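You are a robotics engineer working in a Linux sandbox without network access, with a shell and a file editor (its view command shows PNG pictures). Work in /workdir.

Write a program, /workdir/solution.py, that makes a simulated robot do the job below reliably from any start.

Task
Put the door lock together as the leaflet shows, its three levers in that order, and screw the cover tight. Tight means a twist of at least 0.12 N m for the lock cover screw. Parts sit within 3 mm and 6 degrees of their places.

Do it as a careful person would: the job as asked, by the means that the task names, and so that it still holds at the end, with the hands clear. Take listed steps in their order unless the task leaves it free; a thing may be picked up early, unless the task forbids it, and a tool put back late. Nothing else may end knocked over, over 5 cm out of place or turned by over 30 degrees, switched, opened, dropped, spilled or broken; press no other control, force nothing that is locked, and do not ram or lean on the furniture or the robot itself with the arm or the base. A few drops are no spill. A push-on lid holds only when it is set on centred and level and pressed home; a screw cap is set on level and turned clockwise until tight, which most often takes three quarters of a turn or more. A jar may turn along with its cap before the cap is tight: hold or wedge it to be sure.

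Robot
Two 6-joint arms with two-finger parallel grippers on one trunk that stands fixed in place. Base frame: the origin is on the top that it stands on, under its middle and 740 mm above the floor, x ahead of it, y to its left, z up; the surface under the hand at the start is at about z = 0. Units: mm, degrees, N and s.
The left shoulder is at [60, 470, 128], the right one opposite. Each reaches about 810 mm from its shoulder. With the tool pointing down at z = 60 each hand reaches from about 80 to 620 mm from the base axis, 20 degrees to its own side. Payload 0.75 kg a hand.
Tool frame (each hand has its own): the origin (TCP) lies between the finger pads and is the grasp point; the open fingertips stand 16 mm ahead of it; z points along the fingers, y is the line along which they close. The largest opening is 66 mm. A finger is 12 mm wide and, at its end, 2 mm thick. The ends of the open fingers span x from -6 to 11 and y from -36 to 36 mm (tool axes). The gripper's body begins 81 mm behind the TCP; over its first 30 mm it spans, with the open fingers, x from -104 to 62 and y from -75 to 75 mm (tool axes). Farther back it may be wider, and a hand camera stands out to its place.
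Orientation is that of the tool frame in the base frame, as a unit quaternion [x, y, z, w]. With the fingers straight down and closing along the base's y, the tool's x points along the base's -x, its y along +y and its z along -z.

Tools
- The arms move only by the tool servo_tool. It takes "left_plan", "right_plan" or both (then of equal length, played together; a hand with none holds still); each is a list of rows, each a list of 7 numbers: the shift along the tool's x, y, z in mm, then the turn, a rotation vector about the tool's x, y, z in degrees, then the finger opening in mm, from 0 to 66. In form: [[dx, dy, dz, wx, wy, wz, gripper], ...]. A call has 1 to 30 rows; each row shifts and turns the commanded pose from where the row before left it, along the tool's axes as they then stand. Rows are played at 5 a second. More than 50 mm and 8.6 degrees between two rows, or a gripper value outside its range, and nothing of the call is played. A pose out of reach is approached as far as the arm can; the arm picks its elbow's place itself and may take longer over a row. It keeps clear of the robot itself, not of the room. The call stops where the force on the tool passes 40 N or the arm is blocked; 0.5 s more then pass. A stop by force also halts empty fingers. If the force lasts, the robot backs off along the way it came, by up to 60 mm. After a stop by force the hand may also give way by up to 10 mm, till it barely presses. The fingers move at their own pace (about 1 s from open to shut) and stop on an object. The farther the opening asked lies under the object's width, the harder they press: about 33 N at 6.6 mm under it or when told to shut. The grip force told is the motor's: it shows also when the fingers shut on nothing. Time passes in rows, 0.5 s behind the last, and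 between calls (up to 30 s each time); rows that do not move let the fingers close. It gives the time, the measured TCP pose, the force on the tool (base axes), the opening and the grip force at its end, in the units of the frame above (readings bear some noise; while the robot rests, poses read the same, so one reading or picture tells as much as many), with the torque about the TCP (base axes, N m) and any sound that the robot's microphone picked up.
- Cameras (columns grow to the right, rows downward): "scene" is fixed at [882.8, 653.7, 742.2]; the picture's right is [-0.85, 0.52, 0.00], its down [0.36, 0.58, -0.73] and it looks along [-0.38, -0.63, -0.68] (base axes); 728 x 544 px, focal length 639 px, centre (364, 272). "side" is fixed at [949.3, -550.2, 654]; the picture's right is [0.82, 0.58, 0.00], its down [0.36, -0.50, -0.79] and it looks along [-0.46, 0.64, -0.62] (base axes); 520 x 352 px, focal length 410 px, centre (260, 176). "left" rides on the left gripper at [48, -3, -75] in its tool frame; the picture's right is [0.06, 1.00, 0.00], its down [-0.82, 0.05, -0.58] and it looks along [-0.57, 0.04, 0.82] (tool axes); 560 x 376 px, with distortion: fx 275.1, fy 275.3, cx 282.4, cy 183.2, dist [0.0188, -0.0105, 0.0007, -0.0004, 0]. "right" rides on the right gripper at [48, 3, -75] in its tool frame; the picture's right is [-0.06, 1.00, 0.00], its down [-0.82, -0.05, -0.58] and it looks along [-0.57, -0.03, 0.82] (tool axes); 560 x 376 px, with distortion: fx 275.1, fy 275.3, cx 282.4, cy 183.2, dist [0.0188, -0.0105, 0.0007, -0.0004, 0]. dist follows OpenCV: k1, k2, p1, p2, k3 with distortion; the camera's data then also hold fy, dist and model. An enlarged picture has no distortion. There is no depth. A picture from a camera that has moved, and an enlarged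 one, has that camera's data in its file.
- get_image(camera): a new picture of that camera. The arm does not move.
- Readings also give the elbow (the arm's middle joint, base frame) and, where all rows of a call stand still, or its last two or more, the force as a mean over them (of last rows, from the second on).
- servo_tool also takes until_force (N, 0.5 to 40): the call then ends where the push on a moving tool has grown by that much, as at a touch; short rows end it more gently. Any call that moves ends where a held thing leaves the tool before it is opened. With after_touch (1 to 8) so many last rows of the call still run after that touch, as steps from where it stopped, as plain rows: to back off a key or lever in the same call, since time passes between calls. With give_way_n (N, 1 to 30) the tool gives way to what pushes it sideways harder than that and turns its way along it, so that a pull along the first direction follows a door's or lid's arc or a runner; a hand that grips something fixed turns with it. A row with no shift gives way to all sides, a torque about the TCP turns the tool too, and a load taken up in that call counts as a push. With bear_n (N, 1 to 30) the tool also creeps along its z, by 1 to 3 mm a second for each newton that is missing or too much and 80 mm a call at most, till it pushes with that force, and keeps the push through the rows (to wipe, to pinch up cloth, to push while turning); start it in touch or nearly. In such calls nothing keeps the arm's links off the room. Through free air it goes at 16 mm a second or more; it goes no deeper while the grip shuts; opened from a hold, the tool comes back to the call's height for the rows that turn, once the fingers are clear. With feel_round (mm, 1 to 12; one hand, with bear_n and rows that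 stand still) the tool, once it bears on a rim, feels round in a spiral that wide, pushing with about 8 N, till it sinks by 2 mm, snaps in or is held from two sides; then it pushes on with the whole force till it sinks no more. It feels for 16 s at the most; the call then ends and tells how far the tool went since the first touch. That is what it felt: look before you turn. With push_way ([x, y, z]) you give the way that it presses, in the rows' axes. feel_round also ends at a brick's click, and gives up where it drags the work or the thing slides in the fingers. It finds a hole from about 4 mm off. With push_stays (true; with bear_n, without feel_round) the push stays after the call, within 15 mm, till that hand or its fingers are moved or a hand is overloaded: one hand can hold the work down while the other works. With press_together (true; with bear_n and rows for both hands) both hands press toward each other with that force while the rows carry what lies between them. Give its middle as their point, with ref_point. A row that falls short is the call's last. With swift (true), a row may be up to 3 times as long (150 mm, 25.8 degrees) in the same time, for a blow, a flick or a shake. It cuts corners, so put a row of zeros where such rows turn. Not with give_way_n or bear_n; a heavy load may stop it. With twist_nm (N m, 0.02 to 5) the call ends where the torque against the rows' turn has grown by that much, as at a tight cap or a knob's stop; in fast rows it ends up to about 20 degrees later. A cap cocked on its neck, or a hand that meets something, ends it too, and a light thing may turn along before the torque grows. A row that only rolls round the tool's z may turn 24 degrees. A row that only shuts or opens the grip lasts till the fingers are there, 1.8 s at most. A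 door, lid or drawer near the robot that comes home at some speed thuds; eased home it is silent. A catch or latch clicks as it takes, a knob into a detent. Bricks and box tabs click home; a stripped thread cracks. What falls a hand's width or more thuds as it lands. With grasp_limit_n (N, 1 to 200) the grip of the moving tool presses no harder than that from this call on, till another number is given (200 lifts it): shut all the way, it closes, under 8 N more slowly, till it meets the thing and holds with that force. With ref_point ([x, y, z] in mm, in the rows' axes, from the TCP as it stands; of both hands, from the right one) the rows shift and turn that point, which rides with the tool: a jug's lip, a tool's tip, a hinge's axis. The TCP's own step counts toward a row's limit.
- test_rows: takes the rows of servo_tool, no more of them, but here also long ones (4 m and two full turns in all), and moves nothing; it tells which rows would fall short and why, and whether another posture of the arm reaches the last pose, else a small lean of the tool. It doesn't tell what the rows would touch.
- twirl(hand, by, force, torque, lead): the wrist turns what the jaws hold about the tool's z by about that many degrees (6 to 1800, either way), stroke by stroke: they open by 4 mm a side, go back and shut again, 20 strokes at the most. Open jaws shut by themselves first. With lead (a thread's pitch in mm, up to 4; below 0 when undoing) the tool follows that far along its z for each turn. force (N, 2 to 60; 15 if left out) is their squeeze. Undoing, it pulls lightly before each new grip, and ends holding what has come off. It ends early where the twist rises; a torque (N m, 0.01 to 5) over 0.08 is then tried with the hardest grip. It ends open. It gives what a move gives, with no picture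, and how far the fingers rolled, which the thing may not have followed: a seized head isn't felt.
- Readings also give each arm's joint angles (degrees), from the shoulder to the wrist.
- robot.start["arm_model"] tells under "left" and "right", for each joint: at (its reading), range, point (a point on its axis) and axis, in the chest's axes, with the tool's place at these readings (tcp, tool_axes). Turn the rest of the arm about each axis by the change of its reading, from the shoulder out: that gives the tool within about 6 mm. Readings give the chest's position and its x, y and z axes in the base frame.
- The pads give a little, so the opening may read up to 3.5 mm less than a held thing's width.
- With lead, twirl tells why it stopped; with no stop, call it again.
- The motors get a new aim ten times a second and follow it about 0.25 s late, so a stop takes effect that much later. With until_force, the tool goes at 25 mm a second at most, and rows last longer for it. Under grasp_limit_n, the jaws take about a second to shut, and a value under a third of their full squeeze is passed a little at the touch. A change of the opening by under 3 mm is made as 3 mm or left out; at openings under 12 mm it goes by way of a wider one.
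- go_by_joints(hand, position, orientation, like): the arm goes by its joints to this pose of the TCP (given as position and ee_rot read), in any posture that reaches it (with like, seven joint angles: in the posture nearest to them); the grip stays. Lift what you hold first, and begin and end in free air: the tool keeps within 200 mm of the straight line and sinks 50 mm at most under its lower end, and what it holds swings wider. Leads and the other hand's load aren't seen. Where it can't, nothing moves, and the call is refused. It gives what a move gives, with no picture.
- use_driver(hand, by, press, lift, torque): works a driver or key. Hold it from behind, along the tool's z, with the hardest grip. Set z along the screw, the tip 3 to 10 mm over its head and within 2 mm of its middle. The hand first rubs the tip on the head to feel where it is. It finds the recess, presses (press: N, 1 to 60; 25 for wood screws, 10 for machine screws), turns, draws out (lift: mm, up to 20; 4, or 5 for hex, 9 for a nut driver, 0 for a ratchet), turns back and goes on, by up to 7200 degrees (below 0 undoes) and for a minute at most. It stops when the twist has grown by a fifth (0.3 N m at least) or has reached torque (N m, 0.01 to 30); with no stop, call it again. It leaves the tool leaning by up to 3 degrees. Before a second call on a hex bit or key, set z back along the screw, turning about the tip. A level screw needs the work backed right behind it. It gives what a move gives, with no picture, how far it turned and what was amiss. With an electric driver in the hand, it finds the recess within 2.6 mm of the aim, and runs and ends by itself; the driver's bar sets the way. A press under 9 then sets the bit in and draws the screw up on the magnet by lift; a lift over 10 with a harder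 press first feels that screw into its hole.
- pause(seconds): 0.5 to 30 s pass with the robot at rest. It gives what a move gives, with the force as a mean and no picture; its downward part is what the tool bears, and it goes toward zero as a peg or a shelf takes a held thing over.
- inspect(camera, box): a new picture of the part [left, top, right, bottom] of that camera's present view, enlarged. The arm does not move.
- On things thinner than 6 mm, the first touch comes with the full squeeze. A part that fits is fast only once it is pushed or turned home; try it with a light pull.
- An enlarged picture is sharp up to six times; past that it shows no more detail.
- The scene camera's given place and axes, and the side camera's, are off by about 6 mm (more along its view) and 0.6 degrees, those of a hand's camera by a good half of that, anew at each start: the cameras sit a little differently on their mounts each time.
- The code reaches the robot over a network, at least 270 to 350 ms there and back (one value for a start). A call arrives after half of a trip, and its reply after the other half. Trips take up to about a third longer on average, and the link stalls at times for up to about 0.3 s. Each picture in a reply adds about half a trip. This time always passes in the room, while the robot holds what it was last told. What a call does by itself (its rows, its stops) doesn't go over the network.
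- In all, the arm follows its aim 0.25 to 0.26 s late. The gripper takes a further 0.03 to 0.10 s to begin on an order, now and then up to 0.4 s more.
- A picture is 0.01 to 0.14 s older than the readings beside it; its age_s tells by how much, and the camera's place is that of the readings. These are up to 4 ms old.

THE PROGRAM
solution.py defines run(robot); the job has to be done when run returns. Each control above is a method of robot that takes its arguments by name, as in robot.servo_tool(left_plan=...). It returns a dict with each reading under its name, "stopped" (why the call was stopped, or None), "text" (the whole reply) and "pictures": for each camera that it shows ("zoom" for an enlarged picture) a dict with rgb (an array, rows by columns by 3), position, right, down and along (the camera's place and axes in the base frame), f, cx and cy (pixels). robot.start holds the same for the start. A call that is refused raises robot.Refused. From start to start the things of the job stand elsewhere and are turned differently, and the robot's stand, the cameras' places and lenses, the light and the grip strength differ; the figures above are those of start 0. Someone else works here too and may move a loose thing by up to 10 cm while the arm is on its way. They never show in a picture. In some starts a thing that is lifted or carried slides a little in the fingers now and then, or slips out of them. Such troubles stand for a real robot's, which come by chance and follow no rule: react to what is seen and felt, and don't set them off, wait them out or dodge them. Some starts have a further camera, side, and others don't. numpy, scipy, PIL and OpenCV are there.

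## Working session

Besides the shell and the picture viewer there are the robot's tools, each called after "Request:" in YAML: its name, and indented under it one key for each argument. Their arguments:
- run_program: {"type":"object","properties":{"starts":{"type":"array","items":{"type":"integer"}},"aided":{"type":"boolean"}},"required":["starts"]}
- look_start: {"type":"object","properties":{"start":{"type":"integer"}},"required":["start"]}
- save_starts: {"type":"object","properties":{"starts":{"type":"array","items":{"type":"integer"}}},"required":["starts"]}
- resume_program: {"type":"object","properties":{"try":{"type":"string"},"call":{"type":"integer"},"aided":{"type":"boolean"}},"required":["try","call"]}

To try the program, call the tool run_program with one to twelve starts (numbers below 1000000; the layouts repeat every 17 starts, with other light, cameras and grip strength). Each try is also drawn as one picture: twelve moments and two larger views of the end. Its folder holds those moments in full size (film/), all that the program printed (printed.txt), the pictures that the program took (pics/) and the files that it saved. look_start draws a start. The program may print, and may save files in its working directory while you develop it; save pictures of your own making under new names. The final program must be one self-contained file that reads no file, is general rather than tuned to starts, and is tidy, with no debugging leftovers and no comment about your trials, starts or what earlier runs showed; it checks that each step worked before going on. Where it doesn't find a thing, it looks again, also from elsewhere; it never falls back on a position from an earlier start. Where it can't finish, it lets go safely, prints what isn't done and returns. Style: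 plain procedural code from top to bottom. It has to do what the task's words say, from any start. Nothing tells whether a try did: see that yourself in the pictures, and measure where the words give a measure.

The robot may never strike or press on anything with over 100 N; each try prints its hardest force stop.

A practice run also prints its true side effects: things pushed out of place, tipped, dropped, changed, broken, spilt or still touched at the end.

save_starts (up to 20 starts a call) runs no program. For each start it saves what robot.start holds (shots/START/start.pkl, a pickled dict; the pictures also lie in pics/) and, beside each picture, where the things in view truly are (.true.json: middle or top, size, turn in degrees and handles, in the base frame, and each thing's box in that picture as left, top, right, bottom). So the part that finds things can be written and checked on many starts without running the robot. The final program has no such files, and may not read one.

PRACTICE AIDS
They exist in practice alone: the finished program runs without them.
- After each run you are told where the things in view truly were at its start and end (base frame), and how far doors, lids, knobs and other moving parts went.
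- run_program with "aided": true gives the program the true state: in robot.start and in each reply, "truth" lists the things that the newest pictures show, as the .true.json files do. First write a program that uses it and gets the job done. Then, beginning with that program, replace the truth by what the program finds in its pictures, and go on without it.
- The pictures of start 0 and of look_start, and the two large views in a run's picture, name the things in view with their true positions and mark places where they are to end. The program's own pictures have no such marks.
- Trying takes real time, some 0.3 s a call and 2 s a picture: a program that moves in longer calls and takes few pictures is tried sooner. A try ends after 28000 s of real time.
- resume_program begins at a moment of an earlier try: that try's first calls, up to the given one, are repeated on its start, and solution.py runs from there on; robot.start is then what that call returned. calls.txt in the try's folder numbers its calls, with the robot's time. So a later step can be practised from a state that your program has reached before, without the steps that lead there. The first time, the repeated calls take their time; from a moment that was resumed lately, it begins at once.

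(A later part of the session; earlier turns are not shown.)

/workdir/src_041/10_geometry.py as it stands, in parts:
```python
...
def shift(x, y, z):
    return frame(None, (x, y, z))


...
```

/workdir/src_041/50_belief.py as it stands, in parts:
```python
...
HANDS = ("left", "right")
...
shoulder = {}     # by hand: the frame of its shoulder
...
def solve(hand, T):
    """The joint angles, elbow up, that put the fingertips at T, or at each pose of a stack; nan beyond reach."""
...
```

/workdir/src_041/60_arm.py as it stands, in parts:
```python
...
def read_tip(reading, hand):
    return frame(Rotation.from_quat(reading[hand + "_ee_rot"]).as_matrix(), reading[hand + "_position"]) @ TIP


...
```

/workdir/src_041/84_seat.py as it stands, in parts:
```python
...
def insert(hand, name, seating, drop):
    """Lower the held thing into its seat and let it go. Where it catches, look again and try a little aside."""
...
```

```bash
cd /workdir; cat src/10_geometry.py; sed -n 1,155p src/50_belief.py
```

```text
"""Put a rim lock together and screw its cover tight.

Every thing is a model of convex solids whose edges are fitted to the cameras' pictures. One Kalman filter holds the
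poses of the things and the cameras together with the errors of the arms' joints, so each picture also corrects the
arm that took it. The job itself is the list STEPS at the end: every step looks at what it has done, and is repeated
until its work is seen to be right.
"""
import contextlib
import functools
import itertools

import cv2
import numpy as np
from numpy.linalg import inv, norm
from scipy import ndimage
from scipy.spatial import ConvexHull
from scipy.spatial.distance import cdist
from scipy.spatial.transform import Rotation

# ---------------------------------------------------------------- frames (mm, degrees)


def frame(R=None, p=(0, 0, 0)):
    T = np.eye(4)
    T[:3, 3] = p
    if R is not None:
        T[:3, :3] = R
    return T


def turn(vector):
    return frame(cv2.Rodrigues(np.radians(np.asarray(vector, float)))[0])


def turn_of(T):
    return Rotation.from_matrix(T[:3, :3]).as_rotvec(degrees=True)


def shift(x, y, z):
    return frame(None, (x, y, z))


def rx(a):
    return turn((a, 0, 0))


def ry(a):
    return turn((0, a, 0))


def rz(a):
    return turn((0, 0, a))


def apply(T, points):
    return np.asarray(points, float) @ T[:3, :3].T + T[:3, 3]


def unit(v):
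    v = np.asarray(v, float)
    return v / np.maximum(norm(v, axis=-1, keepdims=True), 1e-12)


def wrap(a):
    return (a + 180) % 360 - 180


def heading(v):
    return np.degrees(np.arctan2(v[1], v[0]))


def angle(a, b):
    return np.degrees(np.arccos(np.clip(unit(a) @ unit(b), -1, 1)))


def nudged(T, step):
    """T shifted by step[:3] and turned about its own origin by step[3:], both in the outer axes."""
    return frame(turn(step[3:])[:3, :3] @ T[:3, :3], T[:3, 3] + step[:3])


def gap(A, B):
    """The step that nudges A into B."""
    return np.r_[B[:3, 3] - A[:3, 3], turn_of(B[:3, :3] @ A[:3, :3].T)]


def near(A, B, mm, degrees):
    step = gap(A, B)
    return norm(step[:3]) <= mm and norm(step[3:]) <= degrees


def swing(a, b):
    """The least turn that takes direction a into direction b."""
    axis = np.cross(unit(a), unit(b))
    if norm(axis) < 1e-9:
        axis = np.cross(unit(a), (0.6, 0.8, 0.01))
    return turn(unit(axis) * angle(a, b))


DOWN = ry(180)
UP, ACROSS = np.array([0.0, 0.0, 1.0]), np.array([0.0, 1.0, 0.0])

# ---------------------------------------------------------------- the arms' geometry

HANDS = ("left", "right")
TIP = shift(3.5, 0, 16)
LIMITS = np.array([[-170, -100, 5, -170, -100, -172], [170, 66, 174, 170, 122, 172]])
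UPPER, FORE, WRIST = (60, 0, 300), 300, 199.7

now = {}          # the robot, its last reading and the covariance of all that is believed
state = {}        # believed poses of things and cameras, and the arms' joint errors
slots = {}        # where each entry of state sits in the covariance
carrier = {}      # the hand or thing that a thing rides on; its pose is then in that frame
shoulder = {}     # by hand: the frame of its shoulder
joints = {}       # by hand: its joints' readings
opening = {}      # by hand: the opening last asked for
command = {}      # by hand: its joints' present aims
bias = {}         # by hand: the middles of its joints' dead bands
doubt = {}        # by hand: the variances of those middles


class Trouble(Exception):
    """A step did not go as it should."""


def links(hand, q):
    """Frames of the elbow, the wrist and the point between the fingertips."""
    elbow = shoulder[hand] @ rz(q[0]) @ ry(q[1]) @ shift(*UPPER) @ ry(q[2])
    wrist = elbow @ shift(0, 0, FORE) @ rz(q[3]) @ ry(q[4])
    return elbow, wrist, wrist @ shift(0, 0, WRIST) @ rz(q[5]) @ TIP


def solve(hand, T):
    """The joint angles, elbow up, that put the fingertips at T, or at each pose of a stack; nan beyond reach."""
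    T = inv(shoulder[hand]) @ T @ inv(TIP)
    x, y, z = np.moveaxis(T[..., :3, 3] - WRIST * T[..., :3, 2], -1, 0)
    upper, span, crook = norm(UPPER), np.sqrt(x * x + y * y + z * z), np.arctan2(UPPER[0], UPPER[2])
    span = np.where((span > 60) & (span < upper + FORE), span, np.nan)
    pitch = np.arctan2(np.hypot(x, y), z) - np.arccos((upper ** 2 + span ** 2 - FORE ** 2) / (2 * upper * span))
    bend, yaw = np.arccos((span ** 2 - upper ** 2 - FORE ** 2) / (2 * upper * FORE)), np.arctan2(y, x)
    c, s, u, v = np.cos(pitch + bend), np.sin(pitch + bend), np.cos(yaw), np.sin(yaw)
    forearm = np.moveaxis(np.array([[c * u, c * v, -s], [-v, u, 0 * u], [s * u, s * v, c]]), (0, 1), (-2, -1))
    M = forearm @ T[..., :3, :3]
    return np.degrees(np.stack([yaw, pitch - crook, bend + crook, np.arctan2(M[..., 1, 2], M[..., 0, 2]),
                                np.arccos(M[..., 2, 2].clip(-1, 1)), np.arctan2(M[..., 2, 1], -M[..., 2, 0])], -1))


def wrist_of(T):
    return (T @ inv(TIP) @ shift(0, 0, -WRIST))[..., :3, 3]


def sag(q):
    """How far each joint's command lies from where gravity lets it rest."""
    upper, fore = np.sin(np.radians(q[1] + 11)), np.sin(np.radians(q[1] + q[2]))
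    tool = np.sin(np.radians(q[1] + q[2] + q[4] * np.cos(np.radians(q[3]))))
    return np.array([0, -1.45 * upper - 0.45 * fore - 0.4 * tool, -0.55 * fore - 0.4 * tool, 0, -0.4 * tool, 0])


def joint_errors(hand, q, s=state):
    steady, flex, passing = s[hand].reshape(3, 6)
    return steady + flex * sag(q) + passing


def tip(hand, s=state):
    return links(hand, joints[hand] + joint_errors(hand, joints[hand], s))[2]


def readings_for(hand, T):
    """What the joints have to read for the fingertips to be truly at T, or nearly so at the end of their reach."""
    inward = unit(shoulder[hand][:3, 3] - apply(T, (0, 0, -WRIST)))
    for mm in range(0, 30, 3):
        q = solve(hand, shift(*inward * mm) @ T)
        if q[2] > 20:
            return q - joint_errors(hand, q - joint_errors(hand, q))
    raise Trouble("the %s hand cannot reach that far" % hand)


def place(name, s=state):
    """The pose of a hand, camera or thing in the base frame."""
    if name is None:
        return np.eye(4)
    return tip(name, s) if name in HANDS else place(carrier.get(name), s) @ s[name]


def chain(name):
    return [] if name is None else [name] + chain(carrier.get(name))


# ---------------------------------------------------------------- what is believed, and how firmly


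def believe(name, value, spread, on=None):
    """Start afresh on one entry; spread is a list of standard deviations or a covariance."""
    spread = np.asarray(spread, float)
    if name not in slots:
        slots[name] = len(now["cov"]) + np.arange(len(spread))
        now["cov"] = np.pad(now["cov"], (0, len(spread)))
    now["cov"][slots[name]] = now["cov"][:, slots[name]] = 0
    state[name], carrier[name] = value, on
    loosen(name, spread)


def loosen(name, spread):
    spread = np.asarray(spread, float)
    now["cov"][np.ix_(slots[name], slots[name])] += spread if spread.ndim == 2 else np.diag(spread ** 2)


def forget(name):
    state.pop(name, None)
    carrier.pop(name, None)
    now["home"].discard(name)


def stepped(value, step):
    return nudged(value, step) if value.ndim == 2 else value + step


def slopes(function, names, s=state):
    """How the pose function(s) moves with every believed number."""
    H, base = np.zeros((6, len(now["cov"]))), function(s)
    for name in set(names):
        for column, step in zip(slots[name], 0.01 * np.eye(len(slots[name]))):
            H[:, column] = gap(base, function({**s, name: stepped(s[name], step)})) * 100
    return H


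def spread_of(name, within=None):
    """The covariance of a pose relative to another frame, in the base axes."""
    outer = place(within)
    H = slopes(lambda s: outer @ inv(place(within, s)) @ place(name, s), chain(name) + chain(within))
    return H @ now["cov"] @ H.T


def hand_over(name, to):
    """Let a thing ride on another frame from now on."""
    def relative(s):
        return inv(place(to, s)) @ place(name, s)
    H = slopes(relative, chain(name) + chain(to))
    rows = H @ now["cov"]
    now["cov"][slots[name]], now["cov"][:, slots[name]] = rows, rows.T
    now["cov"][np.ix_(slots[name], slots[name])] = rows @ H.T
    state[name], carrier[name] = relative(state), to


def learn(function, names, measured, info):
    """Take in that the pose function(state) was measured, with this information matrix."""
    cov, start = now["cov"], dict(state)
    change = np.zeros(len(cov))
    for _ in range(3):
        H = slopes(function, names)
        gain = cov @ H.T @ np.linalg.solve(np.eye(6) + info @ H @ cov @ H.T, info)
        last, change = change, gain @ (gap(function(state), measured) + H @ change)
        state.update({name: stepped(value, change[slots[name]]) for name, value in start.items()})
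        if np.abs(change - last).max() < 1:
            break
    cov = cov - gain @ H @ cov
    now["cov"] = (cov + cov.T) / 2
```

```bash
cd /workdir; cat src/80_grips.py; cat dev/x.py | head -150
```

```text
# ---------------------------------------------------------------- ways to hold a thing, and its seat in the case


def pinches(points, spins, width, depths, leans=range(-50, 51, 10), cost=0.0):
    """Rows of (pose of the fingertips on the thing, its width there, cost); a deep grip costs less."""
    return [(shift(*point) @ spin @ ry(lean) @ rz(flip) @ DOWN @ shift(0, 0, depth),
             width, cost + (max(depths) - depth) / 6)
            for point, spin, lean, flip, depth in itertools.product(points, spins, leans, (0, 180), depths)]


def around(axis, step=15):
    return [axis(a) for a in range(0, 360, step)]


def table_of(rows):
    return tuple(map(np.array, zip(*rows)))


ROUND = range(-180, 180, 10)
LATCH_SHANK, BOLT_HEAD = dots((-12, -4, 6), 0, 4.6), [(-38, 0, 6.2)]
FACE_UP, EITHER_FACE, ON_EDGE = [rx(0)], around(rx, 180), [rx(90), rx(-90)]
GRIPS = {
    "latch": table_of(
        pinches(LATCH_SHANK, EITHER_FACE, 8.1, (-0.5, 1, 2.5), ROUND)
        + pinches(LATCH_SHANK, ON_EDGE, 9.3, (0.5, 2))),
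    "follower": table_of(
        pinches([(0, 0, 12)], around(rz), 16.1, (0, 2, 4))
        + pinches([(0, 0, 7.8)], [rz(90)], 32, (1.5, 3), ROUND, 1.0)
        + pinches([(0, 0, 3)], [rx(180)], 14.1, (1.5,), cost=0.5)
        + pinches([(0, 0, 10.9)], [T @ ry(a) @ shift(-4.5, 0, 0) for T in around(rz) for a in (45, 55, 65, 80)],
                  16.1, (0.5,), [0], 1.0)),
    "spring": table_of(pinches([(0, 0, 0)], around(rx, 10), 9.8, (1, 2.2))),
    "dead bolt": table_of(
        pinches(dots((-36, -33), 0, 9), FACE_UP, 21.8, (0, 1.5))
        + pinches([(-52, 0, 7)], FACE_UP, 21.8, (0, 3), cost=0.8)
        + pinches(BOLT_HEAD, EITHER_FACE, 21.8, (0, 3), ROUND, 0.6)
        + pinches(BOLT_HEAD, ON_EDGE, 12.5, (0, 4))),
    **dict.fromkeys(LEVERS, table_of(
        [grip for x, cost in ((-17, 0), (-21, 0.2), (-4, 2)) for depths, more in (((2.5, 3.5), 0), ((0.2, 1.1), 1.5))
         for grip in pinches([(x, 0, 1.5)], EITHER_FACE, 20.2, depths, ROUND, cost + more)]
        + pinches([(5, 0, 1.5)], ON_EDGE, 3, (0, 3)))),
    "cover": table_of(pinches([(2, 2, 9)], around(rz), 22.2, (0, 2, 4))),
    **dict.fromkeys(SCREWS, table_of(
        pinches([(0, 0, 11.8)], around(rz, 10), 9, (0.7, 1.7, 2.7), range(0, 121, 8))
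        + pinches([(0, 0, 4.3)], around(rz, 10), 4.7, (1.3,), (64, 76, 88, 100, 125, 140, 155), 0.5)
        + pinches([(0, 0, 7)], [T @ rx(-76) for T in around(rz, 10)], 15, (2.4,), (-15, 0, 15), 1.0))),
    "driver": table_of(
        [(T @ shift(TIP[0, 3], 0, 0), *rest) for T, *rest in pinches([(0, 0, 72)], around(rz, 180), 32.2, (8,), [0])]
        + pinches([(0, 0, 72)], around(rz), 33.3, (4,), range(20, 91, 10), 1.0)),
    "case": table_of(
        pinches(dots((-58, -30, 0, 30, 58), (-45.5, 45.5), 40), FACE_UP, 3, (4, 7), range(-40, 41, 10))
        + pinches(dots(71.5, (-30, 0, 30), 40), [rz(90)], 3, (4, 7), range(-40, 41, 10)))}

# The driver works when held from behind, and may lean by a few degrees.
FROM_BEHIND = np.where(np.arange(len(GRIPS["driver"][0])) < 4, 0, np.inf)
HAFT, TILT = GRIPS["driver"][0][0], 5.0

PARTS = ["latch", "follower", "spring", "dead bolt", *LEVERS, "cover", *SCREWS]
# Where each thing belongs, in the frame of its base.
SEATS = {"latch": shift(-32.8, 27, FLOOR + 0.7),
         "follower": shift(2, 2, FLOOR) @ rz(45.5),
         "spring": shift(36.7, 27.1, FLOOR + 4.9),
         "dead bolt": shift(-26, -26, FLOOR),
         **{name: shift(-5, -26, FLOOR + 3 + 3 * k) for k, name in enumerate(LEVERS)},
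         "cover": shift(0, 0, WALL + 0.2),
         **{name: shift(x, y, 41) for name, (x, y) in zip(SCREWS, SCREW_HOLES)},
         "driver": shift(60, 75, 9.5) @ rz(104)}
BASES = {**dict.fromkeys(PARTS, "case"), "driver": "tool board"}
# The turns that leave a thing as good as it was.
ALIKE = {"follower": around(rz, 180), "spring": [a @ b for a in around(rz, 180) for b in around(rx, 10)],
         **dict.fromkeys(SCREWS + ["driver"], around(rz, 10))}
# The ways in which a part can shift in its seat.
PLAY = {**dict.fromkeys(["latch", "dead bolt"], [shift(x, 0, 0) for x in (-2, 0, 3, 6, 9)]),
        "follower": [rz(a) for a in (-8, 0, 10)],
        "spring": [np.eye(4), shift(0, 0, 5) @ ry(24), shift(0, 0, 5) @ ry(-24)],
        **dict.fromkeys(LEVERS, [shift(25, 0, 0) @ rz(a) @ shift(-25, 0, 0) for a in (-3.5, 0, 3.5)])}
# How high above its seat a part may be let go, and by how much it may be rolled on its way in.
DROPS = {"spring": (2.5, 3.5, 4.5), "dead bolt": (0, 1.5, 3, 4.5),
         **dict(zip(LEVERS, ((5, 6.5, 8), (2, 3.5, 5), (2, 3, 4))))}
ROLLS = {"latch": (0, -4, 4), "dead bolt": (0, -4, 4), **dict.fromkeys(LEVERS, (0, -5, 5))}


def rough_grips(name):
    """Level pinches across a thing just as it lies, for when none of its proper grips can be had."""
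    T, rows = place(name), []
    skin, middle = apply(T, MODELS[name]["skin"]), apply(T, GRIPS[name][0][:, :3, 3].mean(0))
    for yaw, aside, height in itertools.product(range(0, 180, 15), (0, -3, 3), (0.8, 3, 6, 9, 12)):
        base = shift(*middle[:2], skin[:, 2].min() + height) @ rz(yaw) @ shift(aside, 0, 0)
        x, y, z = apply(inv(base), skin).T
        held = (np.abs(x) < 7) & (z > 0)
        across = y[held]
        if len(across) and np.ptp(across) < 45 and z[held].max() > min(height, 4):
            centred = inv(T) @ base @ shift(0, (across.min() + across.max()) / 2, 0)
            spins = [centred @ ry(lean) @ shift(0, 0, abs(lean) / 12) for lean in (0, -15, 15, -30, 30)]
            rows += pinches([(0, 0, 0)], spins, np.ptp(across), (0,), [0], (np.ptp(across) + abs(aside) + height) / 4)
    return table_of(rows)


def slant(T):
    """The cost of a hand that leans, above all sideways or with its camera low."""
    lean = np.degrees(np.arccos((-T[..., 2, 2]).clip(-1, 1)))
    side = np.degrees(np.arcsin(np.abs(T[..., 2, 1]).clip(0, 1)))
    cost = (lean / 40) ** 3 + np.minimum((side / 7) ** 2, side / 12) + T[..., 2, 0].clip(None, 0) ** 2
    return np.where(lean < 58, cost, np.inf)


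def relief(points):
    """The height of what stands on the bench around these points, the case and the leaflet apart."""
    heights = np.zeros((400, 250), np.uint8)
    bodies = [apply(place(name), body) for name in things() if not set(chain(name)) & {"case", "leaflet", *HANDS}
              for body in MODELS[name]["bodies"]]
    for body in sorted(bodies, key=lambda body: body[:, 2].max()):
        fill_hull(heights, body[:, :2] / 4 + (0, 200), body[:, 2].max())
    cells = np.nan_to_num(points[..., :2] / 4 + (0, 200)).round().astype(int).clip(0, (249, 399))
    return cv2.dilate(heights, np.ones((7, 7)))[cells[..., 1], cells[..., 0]]


def body_room(T):
    """The gap between the corners of the gripper's body and the bench, the leaflet or the things that stand about."""
    outline = np.vstack([BODY, fence(83, 75, -97) - (25, 0, 0)])
    points = outline @ np.swapaxes(T[..., :3, :3], -1, -2) + T[..., None, :3, 3]
    gaps = points[..., 2] - (relief(points) - 10.0).clip(0)
    if "leaflet" in state:
        gaps = np.minimum(gaps, -depth_in(MODELS["leaflet"]["solids"], apply(inv(place("leaflet")), points)))
    return gaps.min(-1)


def effort(hand, T):
    """The cost of holding the hand at T, or at each pose of a stack."""
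    hard = strain(hand, T)
    return np.where((hard < 0.85) & (body_room(T) > 12), 4 * hard ** 2, np.inf) + slant(T) + brushing(hand, wrist_of(T))


def seatings(name):
    """The poses, in its base's frame, in which a thing may be brought to its seat."""
    return np.array([SEATS[name] @ rx(roll) @ alike for roll in ROLLS.get(name, [0])
                     for alike in ALIKE.get(name, [np.eye(4)])])


def around_seat(name):
    """A thing's base with the parts that go in before it, in the base's frame."""
    before = PARTS[:PARTS.index(name)] if name in PARTS else []
    return [(MODELS[other], SEATS.get(other, np.eye(4)), radius_of(other)) for other in [BASES[name]] + before]


def drop_for(name, seating, grip, width):
    """How high above its seat a part in this grip is best let go, and the cost of the fingers' want of room there."""
    scene, choices = around_seat(name), []
    for drop in DROPS.get(name, [0]):
        free = room(gripper(round(width + 1.5)), shift(0, 0, drop) @ seating @ grip, scene, 2.5)
        choices.append((tightness(free) + drop / 8, drop))
        if free >= 2.5:
            break
    return min(choices)


def tightness(free, wanted=2.5):
    return np.inf if free < 0.1 else max(wanted - free, 0) ** 2 / 4


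@functools.cache
def seatable(name):
    """Rows of (grip, pose of the fingertips in the base's frame, cost) that bring a thing to its seat."""
    poses, widths, _ = GRIPS[name]
    known, out = {}, []
    for seating in seatings(name):
        tips = seating @ poses
        for k in np.flatnonzero((tips[:, 2, 2] < -0.55) & (np.abs(tips[:, 2, 1]) < 0.088)):
            key = tuple(tips[k].round(1).flat)
            if key not in known:
                clear = fits_between(name, poses[k], widths[k])
                cost, drop = drop_for(name, seating, poses[k], widths[k]) if clear else (np.inf, 0)
                known[key] = shift(0, 0, drop) @ tips[k], cost
            if known[key][1] < np.inf:
                out.append((k, *known[key]))
    return table_of(out)


def fits_between(name, pose, width):
    """Whether the fingers touch the thing only where they are meant to."""
    return name == "spring" or apart(fingers(round(width + 1, 1)), pose, MODELS[name], np.eye(4), 1) > 0
"""Development only: the source pieces plus logging helpers, for experiments run as solution.py."""
import sys; sys.path.insert(0,'/workdir/dev')
from load import *
import time,pickle,traceback
LOG=None
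def log(*a):
    global LOG
    if LOG is None: LOG=open('log.txt','w')
    print('%6.1f'%(now['reading']['time_s'] if 'reading' in now else 0),*[np.round(x,2) if isinstance(x,(float,np.ndarray)) else x for x in a],file=LOG,flush=True)
NAMES={'rim lock case':'case','latch bolt':'latch','latch spring':'spring','spindle follower':'follower','dead bolt':'dead bolt','brass lock lever':'brass lever','blued lock lever':'blued lever','copper lock lever':'copper lever','lock cover':'cover','lock leaflet':'leaflet','short screwdriver':'driver','lock cover board':'tool board','lock parts board':'parts board','lock cover screw':'screw'}
def flat_of(T): return np.r_[T[:3,3],heading(T[:3,0]),angle(T[:3,2],UP)]
shots=[0]
def snap(view,names,tag=''):
    im=draw(view,[(MODELS[n],place(n)) for n in names if n in state],1)
    shots[0]+=1; cv2.putText(im,'%d %s'%(shots[0],tag),(4,16),0,.5,(255,255,0),1); Image.fromarray(im).save('v%03d.jpg'%shots[0],quality=88)
_accept=accept; __all__=None; del __all__
def accept(name,view,T,info):
    step=gap(place(name),T); s=_accept(name,view,T,info)
    log('  saw',name,view['camera'],'step',step,'support %.2f'%support(MODELS[name],place(name),view,neighbours(name))[0]); return s
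import load as _l; _l.accept=accept
def seed(robot):
    """Park, calibrate, and take the furniture from the truth."""
    wake(robot)
    for h in HANDS: park(h); calibrate_fingers(h)
    truth=list(robot.start['truth'])
    for cam in robot.start['pictures']:
        if cam not in HANDS: truth+=[t for t in robot.get_image(camera=cam)['truth'] if t['name'] not in [u['name'] for u in truth]]
    for t in truth:
        if NAMES.get(t['name']) in FURNITURE: believe(NAMES[t['name']],truth_pose(t),(2,2,.2,.05,.05,1))
        if NAMES.get(t['name'])=='driver': believe('driver',shift(*t['centre'][:2],12)@rz(t['yaw']+95),(5,5,2,2,2,5))
    for cam in robot.start['pictures']:
        if cam in HANDS: continue
        for n in FURNITURE[:3]:
            if n in state: observe(n,zoom(cam,corners_of(n),20),.35)
    return truth
def tell(h,tag=''):
    r=now['reading']; log(tag,h,tip(h)[:3,3],'F',np.array(r[h+'_contact_force']),'M',np.array(r[h+'_wrist_torque']),'w',r[h+'_gripper_width'],r[h+'_grasp_force'],r['stopped'])
def traced(fn,fmt):
    """Replace a source function by one that logs its result."""
    f=getattr(_l,fn)
    def g(*a,**k):
        r=f(*a,**k); fmt(r,*a,**k); return r
    setattr(_l,fn,g); globals()[fn]=g
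traced('search',lambda r,name,view,point,att: log('    search',name,view['camera'],point[:2].round(),len(att),'score %.2f'%r[0],flat_of(r[1])))
def tile(view,name,tag=''):
    im=cv2.resize(draw(view,[(MODELS[name],place(name))],2,crop=30),(280,210),interpolation=cv2.INTER_AREA); cv2.putText(im,tag,(3,12),0,.4,(255,255,0),1); return im
def wrapped(fn,before=None,after=None):
    f=getattr(_l,fn)
    def g(*a,**k):
        if before: before(*a,**k)
        try: r=f(*a,**k)
        except Trouble as e: log('!!',fn,e); raise
        except Exception as e:
            if not hasattr(e,'told'): e.told=1; log('!! CRASH',fn,traceback.format_exc()[-900:])
            raise
        if after: after(r,*a,**k)
        return r
    setattr(_l,fn,g); globals()[fn]=g
TILES=[]
def keep(view,names,tag='',size=(400,270)):
    im=draw(view,[(MODELS[n],place(n)) for n in names if n in state],1) if 0 else view['rgb'].copy()
    for i,n in enumerate(names):
        if n in state: im=draw(view,[(MODELS[n],place(n))],1,neighbours(n),im)
    shots[0]+=1; cv2.putText(im,'%d %s'%(shots[0],tag),(4,18),0,.65,(255,255,0),2); Image.fromarray(im).save('v%03d.jpg'%shots[0],quality=85); return shots[0]
def _obs(r,name,view,*a,**k):
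    n=keep(view,[name],name+(' ok' if r else ' NO')); log('  observe #%d'%n,name,view['camera'],r,'' if r else 'share %.2f len %d'%tuple(now['last'][:2]))
wrapped('match',after=lambda r,*a,**k: now.__setitem__('last',r))
wrapped('observe',after=_obs)
wrapped('enter',after=lambda r,name,view,*a: log('ENTER #%d'%keep(view,[name],'enter '+name),name,view['camera'],flat_of(place(name))))
_calls=[0]
wrapped('send',after=lambda r,*a,**k: _calls.__setitem__(0,_calls[0]+1))
wrapped('settle',before=lambda *a,**k: now.__setitem__('c0',_calls[0]),after=lambda r,hand,T,*a,**k: log('  settle',r,'calls',_calls[0]-now['c0'],gap(tip(hand),T)))
wrapped('grasp',after=lambda r,hand,*a: tell(hand,'  grasp'))
wrapped('best_grip',after=lambda r,hand,name,G,*a,**k: len(a)<2 and log('best_grip',hand,name,'ROUGH'*(G is not GRIPS[name]),float(r['cost']),*(('w',r['width'],r['opening'],'lean %.0f'%angle((place(name)@r['pose'])[:3,2],-UP),r['pose'][:3,3]) if 'pose' in r else ())))
def seat_err(name):
    return min((gap(SEATS[name]@a,inv(place(BASES[name]))@place(name)) for a in ALIKE.get(name,[np.eye(4)])),key=lambda g:norm(g[3:]))
def _play(r,hand,path,*a,**k):
    if now.get('insink') and load_of(hand): log('     sink',now['insink'],seat_err(now['insink']),'F',np.array(r[hand+'_contact_force']),true_seat(now['insink']))
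wrapped('play',after=_play)
wrapped('sink',before=lambda hand,*a: now.__setitem__('insink',load_of(hand)),after=lambda r,*a: now.pop('insink'))
wrapped('slide_case',after=lambda r,step,pivot: log('   drag step',step[[0,1,5]],'case',flat_of(place('case'))[[0,1,3]],'F',np.array(now['reading'][now['hand']+'_contact_force'])))
wrapped('drag_case',before=lambda hand,handle,k,route: (now.__setitem__('hand',hand),log('DRAG',hand,handle,flat_of(place('case'))[[0,1,3]],'->',flat_of(route[-1])[[0,1,3]],len(route))),after=lambda r,*a: log('DRAGGED',flat_of(place('case'))[[0,1,3]]))
wrapped('seat_plan',after=lambda r,hand,name,*a: log('seat_plan',name,'cost %.2f drop %.1f lean %.0f'%(r[0],r[2],angle((r[1]@inv(state[name]))[:3,2],-UP))))
wrapped('put_plan',after=lambda r,hand,name,*a: log('put_plan',name,'cost %.2f'%r[0],r[1] is not None and flat_of(r[1])))
wrapped('put_down',before=lambda hand,name,T: log('PUT DOWN',name,flat_of(T)))
wrapped('look_at_seat',after=lambda r,hand,name: log('  at seat',name,seat_err(name),true_seat(name)))
wrapped('review',after=lambda r,hand,name: log('REVIEW',name,seated(name),seat_err(name)))
wrapped('locate',before=lambda name: (name not in state or name in now['missed']) and log('LOCATE',name,now['missed'].get(name)))
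wrapped('rake',before=lambda hand,name: log('RAKE',name,flat_of(place(name)),true_of(name)))
wrapped('draw_out',before=lambda hand: now.__setitem__('z0',tip(hand)[2,3]),after=lambda r,hand: log('  drawn out',tip(hand)[2,3]-now['z0']))
for _n in ('examine','fit_part','recover','survey','fit_screw','bring_in','run_down','tighten_screws','stow_driver','withdraw'): wrapped(_n)
TABLES=('state','slots','carrier','shoulder','joints','opening','command','bias','doubt')
def checkpoint(tag):
    n=now['robot'].n
    pickle.dump(({k:v for k,v in now.items() if k!='robot'},{t:getattr(_l,t) for t in TABLES},n),open('cp_%s.pkl'%tag.replace(' ','_'),'wb')); log('CHECKPOINT',tag,'call',n,'cpu %.0f'%time.process_time())
def restore(robot,run,tag):
    a,b,n=pickle.load(open('/workdir/runs/%s/cp_%s.pkl'%(run,tag),'rb')); now.update({'home':set(),'fumbles':{},'hemmed':set(),'shaken':True,**a},robot=robot); robot.n=n
    for t in TABLES: getattr(_l,t).update(b[t])
def true_of(name):
    """The truth's entry nearest to the believed place of a thing."""
    c=apply(place(name),MIDDLES[name]); ts=[t for t in now['reading'].get('truth',[]) if NAMES.get(t['name'])==name.split()[-1] or NAMES.get(t['name'])==name]
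    t=min(ts,key=lambda t:norm(t['centre']-c),default=None)
    return t and (t['centre'],t['yaw'],t['tilt'])
def true_seat(name):
    """The true middle of a thing relative to its seat, in the base's frame."""
    a,b=true_of(name),true_of(BASES[name])
    return a and b and ('TRUE',(apply(inv(shift(*b[0][:2],0)@rz(b[1])),a[0])-apply(SEATS[name],MIDDLES[name])).round(1).tolist(),'tilt',a[2])
wrapped('turn_wrist',after=lambda r,hand,d: d>0 and log('  stroke',int(d),'w',now['reading'][hand+'_gripper_width'],'z %.1f'%tip(hand)[2,3],[true_of(s) for s in SCREWS if s in state and carrier[s]=='case'],true_of('case')))
def _drive(r,hand,screw): log('DRIVE',screw,'twist %.2f'%r,now.pop('tw'),true_of(screw),true_of('case'))
wrapped('drive',before=lambda hand,screw: (now.update(tw=[],sc=screw),log('drive from',true_of(screw),true_of('case'),'standing %.1f'%standing(screw))),after=_drive)
wrapped('send',after=lambda r,hand,*a,**k: 'tw' in now and tip(hand)[2,3]<116 and now['tw'].append((round(r[hand+'_wrist_torque'][2]*100),round(r[hand+'_contact_force'][2]),*(place('driver')[:3,3]-hole_of(now['sc'],4.1)).round(1).tolist())))
def _inside(r,*a):
    log('CHECKED',a[0],r)
    for n in a[0]: log('INSIDE',n,true_seat(n),(true_of(n) and true_of('case') and wrap(true_of(n)[1]-true_of('case')[1])))
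wrapped('check_inside',after=_inside)
def go(robot,run=None,first=0,last=99,prepare=None):
    """The whole job with checkpoints; or its rest from the checkpoint before step `first` of an earlier run."""
    robot=rec.Rec(robot); t0=time.time()
    if run: restore(robot,run,str(first))
    else: wake(robot)
    if prepare:
        take_reading(robot.start)
        for h in HANDS: lose_track(h); opening[h]=width_of(h)
        prepare()
    try:
        for k,(title,step,*arguments) in enumerate(STEPS):
            if not first<=k<last: continue
            log('====',k,title,'real %.0f'%(time.time()-t0)); checkpoint(str(k))
            reason=persist(getattr(_l,step.__name__,step) if step.__name__!='g' else step,*arguments)
            if reason: log('GAVE UP',title,reason); print('GAVE UP',title,reason); break
        log('==== END',persist(withdraw,tries=4),'real %.0f'%(time.time()-t0),'cpu %.0f'%time.process_time())
    except Exception:
        log('CRASH',traceback.format_exc()); print('CRASH',traceback.format_exc()[-300:])
```

```bash
cd /workdir; cat > solution.py <<'E'
import sys,os; sys.path.insert(0,'/workdir/dev')
from x import *
def tell2(r):
    for hand,side in zip(HANDS,(1,-1)):
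        shoulder[hand]=shift(*np.round(r['chest position']))@shift(60,470*side,0)
        print(hand,r[hand+'_position'],r[hand+'_ee_rot'],'J',r[hand+'_joint angles'],'solve',solve(hand,read_tip(r,hand)).round(1),'F',r[hand+'_contact_force'],r[hand+'_gripper_width'])
    print(r['stopped'],r['text'][:300])
def run(robot):
    tell2(robot.start)
    tell2(robot.servo_tool(left_plan=[[0,0,0,0,0,0,0]]*2))
E
```

```text
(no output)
```

Request:
resume_program:
  try: "042_start820111"
  call: 1084

```text
start 820111: the program ran to its end; ended at 1508 s after 1 calls; force stops 0; side effects: lock screw1 is still touched; picture: runs/043_start820111/film.png
truly, at the start (base frame, mm): rim lock case middle [506.0, 77.0, 25.0], turned 175.0 degrees; latch bolt middle [357.0, -243.0, 16.0], turned 89.0 degrees; latch spring middle [589.0, -177.0, 14.0], turned -76.0 degrees; spindle follower middle [472.0, -178.0, 17.0], turned 107.0 degrees; dead bolt middle [377.0, -82.0, 18.0], turned -153.0 degrees; brass lock lever middle [514.0, -251.0, 19.0], turned 83.0 degrees; blued lock lever middle [469.0, -245.0, 19.0], turned 83.0 degrees; copper lock lever middle [559.0, -256.0, 19.0], turned 83.0 degrees; lock cover middle [597.0, 352.0, 20.0], turned -50.0 degrees; lock leaflet middle [179.0, 39.0, 133.0], turned 96.0 degrees; short screwdriver middle [403.0, 433.0, 57.0], turned -87.0 degrees; lock cover board middle [476.0, 373.0, 23.0], turned 88.0 degrees; lock parts board middle [460.0, -192.0, 9.0], turned 83.0 degrees
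truly, at the end (base frame, mm): rim lock case middle [413.0, 145.0, 25.0], turned 38.0 degrees; latch bolt middle [375.0, 143.0, 35.0], turned 38.0 degrees; latch spring middle [426.0, 189.0, 33.0], turned -142.0 degrees; spindle follower middle [414.0, 148.0, 36.0], turned 84.0 degrees; dead bolt middle [410.0, 110.0, 36.0], turned 38.0 degrees; brass lock lever middle [426.0, 121.0, 33.0], turned 39.0 degrees; blued lock lever middle [426.0, 121.0, 36.0], turned 40.0 degrees; copper lock lever middle [426.0, 122.0, 39.0], turned 39.0 degrees; lock cover middle [413.0, 146.0, 51.0], turned 38.0 degrees; lock cover screw middle [387.0, 127.0, 44.0], turned 17.0 degrees; lock leaflet middle [179.0, 39.0, 133.0], turned 96.0 degrees; lock cover board middle [477.0, 374.0, 23.0], turned 88.0 degrees; lock parts board middle [460.0, -192.0, 9.0], turned 83.0 degrees; short screwdriver middle [406.0, 433.0, 57.0], turned -95.0 degrees
left [488.2, 152.9, 108.8] [0.76, 0.369, 0.457, -0.277] J [54.8, 54.6, 0.0, 46.8, -59.9, 104.3, -75.2] solve [-54.8  54.5  46.8  59.9 104.3  75.1] F [-4.4, 5.5, 0.7] 8.0
right [352.8, -15.6, 202.0] [-0.463, 0.815, 0.167, 0.305] J [56.9, 11.0, 0.0, 90.1, 1.4, 38.2, -3.2] solve [56.9 11.  90.1  1.5 38.2 -3.2] F [-0.4, 0.1, 0.0] 66.0
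None time_s: 1506.6
left_position: [488.2, 152.9, 108.8]
left_ee_rot: [0.76, 0.369, 0.457, -0.277]
left_contact_force: [-4.4, 5.5, 0.7]
left_wrist_torque: [-0.08, -0.02, -0.04]
left_gripper_width: 8.0
left_grasp_force: 26.0
left_joint angles: [54.8, 54.6, 0.0, 46.8, -59.9, 104.3, -75.2]
left_elbow: [221.
left [488.3, 152.9, 108.8] [0.76, 0.369, 0.457, -0.277] J [54.8, 54.6, 0.0, 46.7, -59.9, 104.3, -75.2] solve [-54.8  54.5  46.8  59.9 104.3  75.2] F [-5.0, 5.2, 1.2] 8.0
right [352.8, -15.6, 202.0] [-0.463, 0.815, 0.167, 0.305] J [56.9, 11.0, 0.0, 90.1, 1.4, 38.2, -3.2] solve [56.9 11.  90.1  1.5 38.2 -3.2] F [-0.2, 0.1, -0.1] 66.0
None time_s: 1507.8
left_position: [488.3, 152.9, 108.8]
left_ee_rot: [0.76, 0.369, 0.457, -0.277]
left_contact_force: [-5.0, 5.2, 1.2]
left_mean force: [-4.21, 5.53, 0.05]
left_wrist_torque: [-0.07, 0.0, -0.03]
left_gripper_width: 8.0
left_grasp_force: 26.2
left_joint angles: [54.8, 54.6, 0.0, 46.7, -59
```

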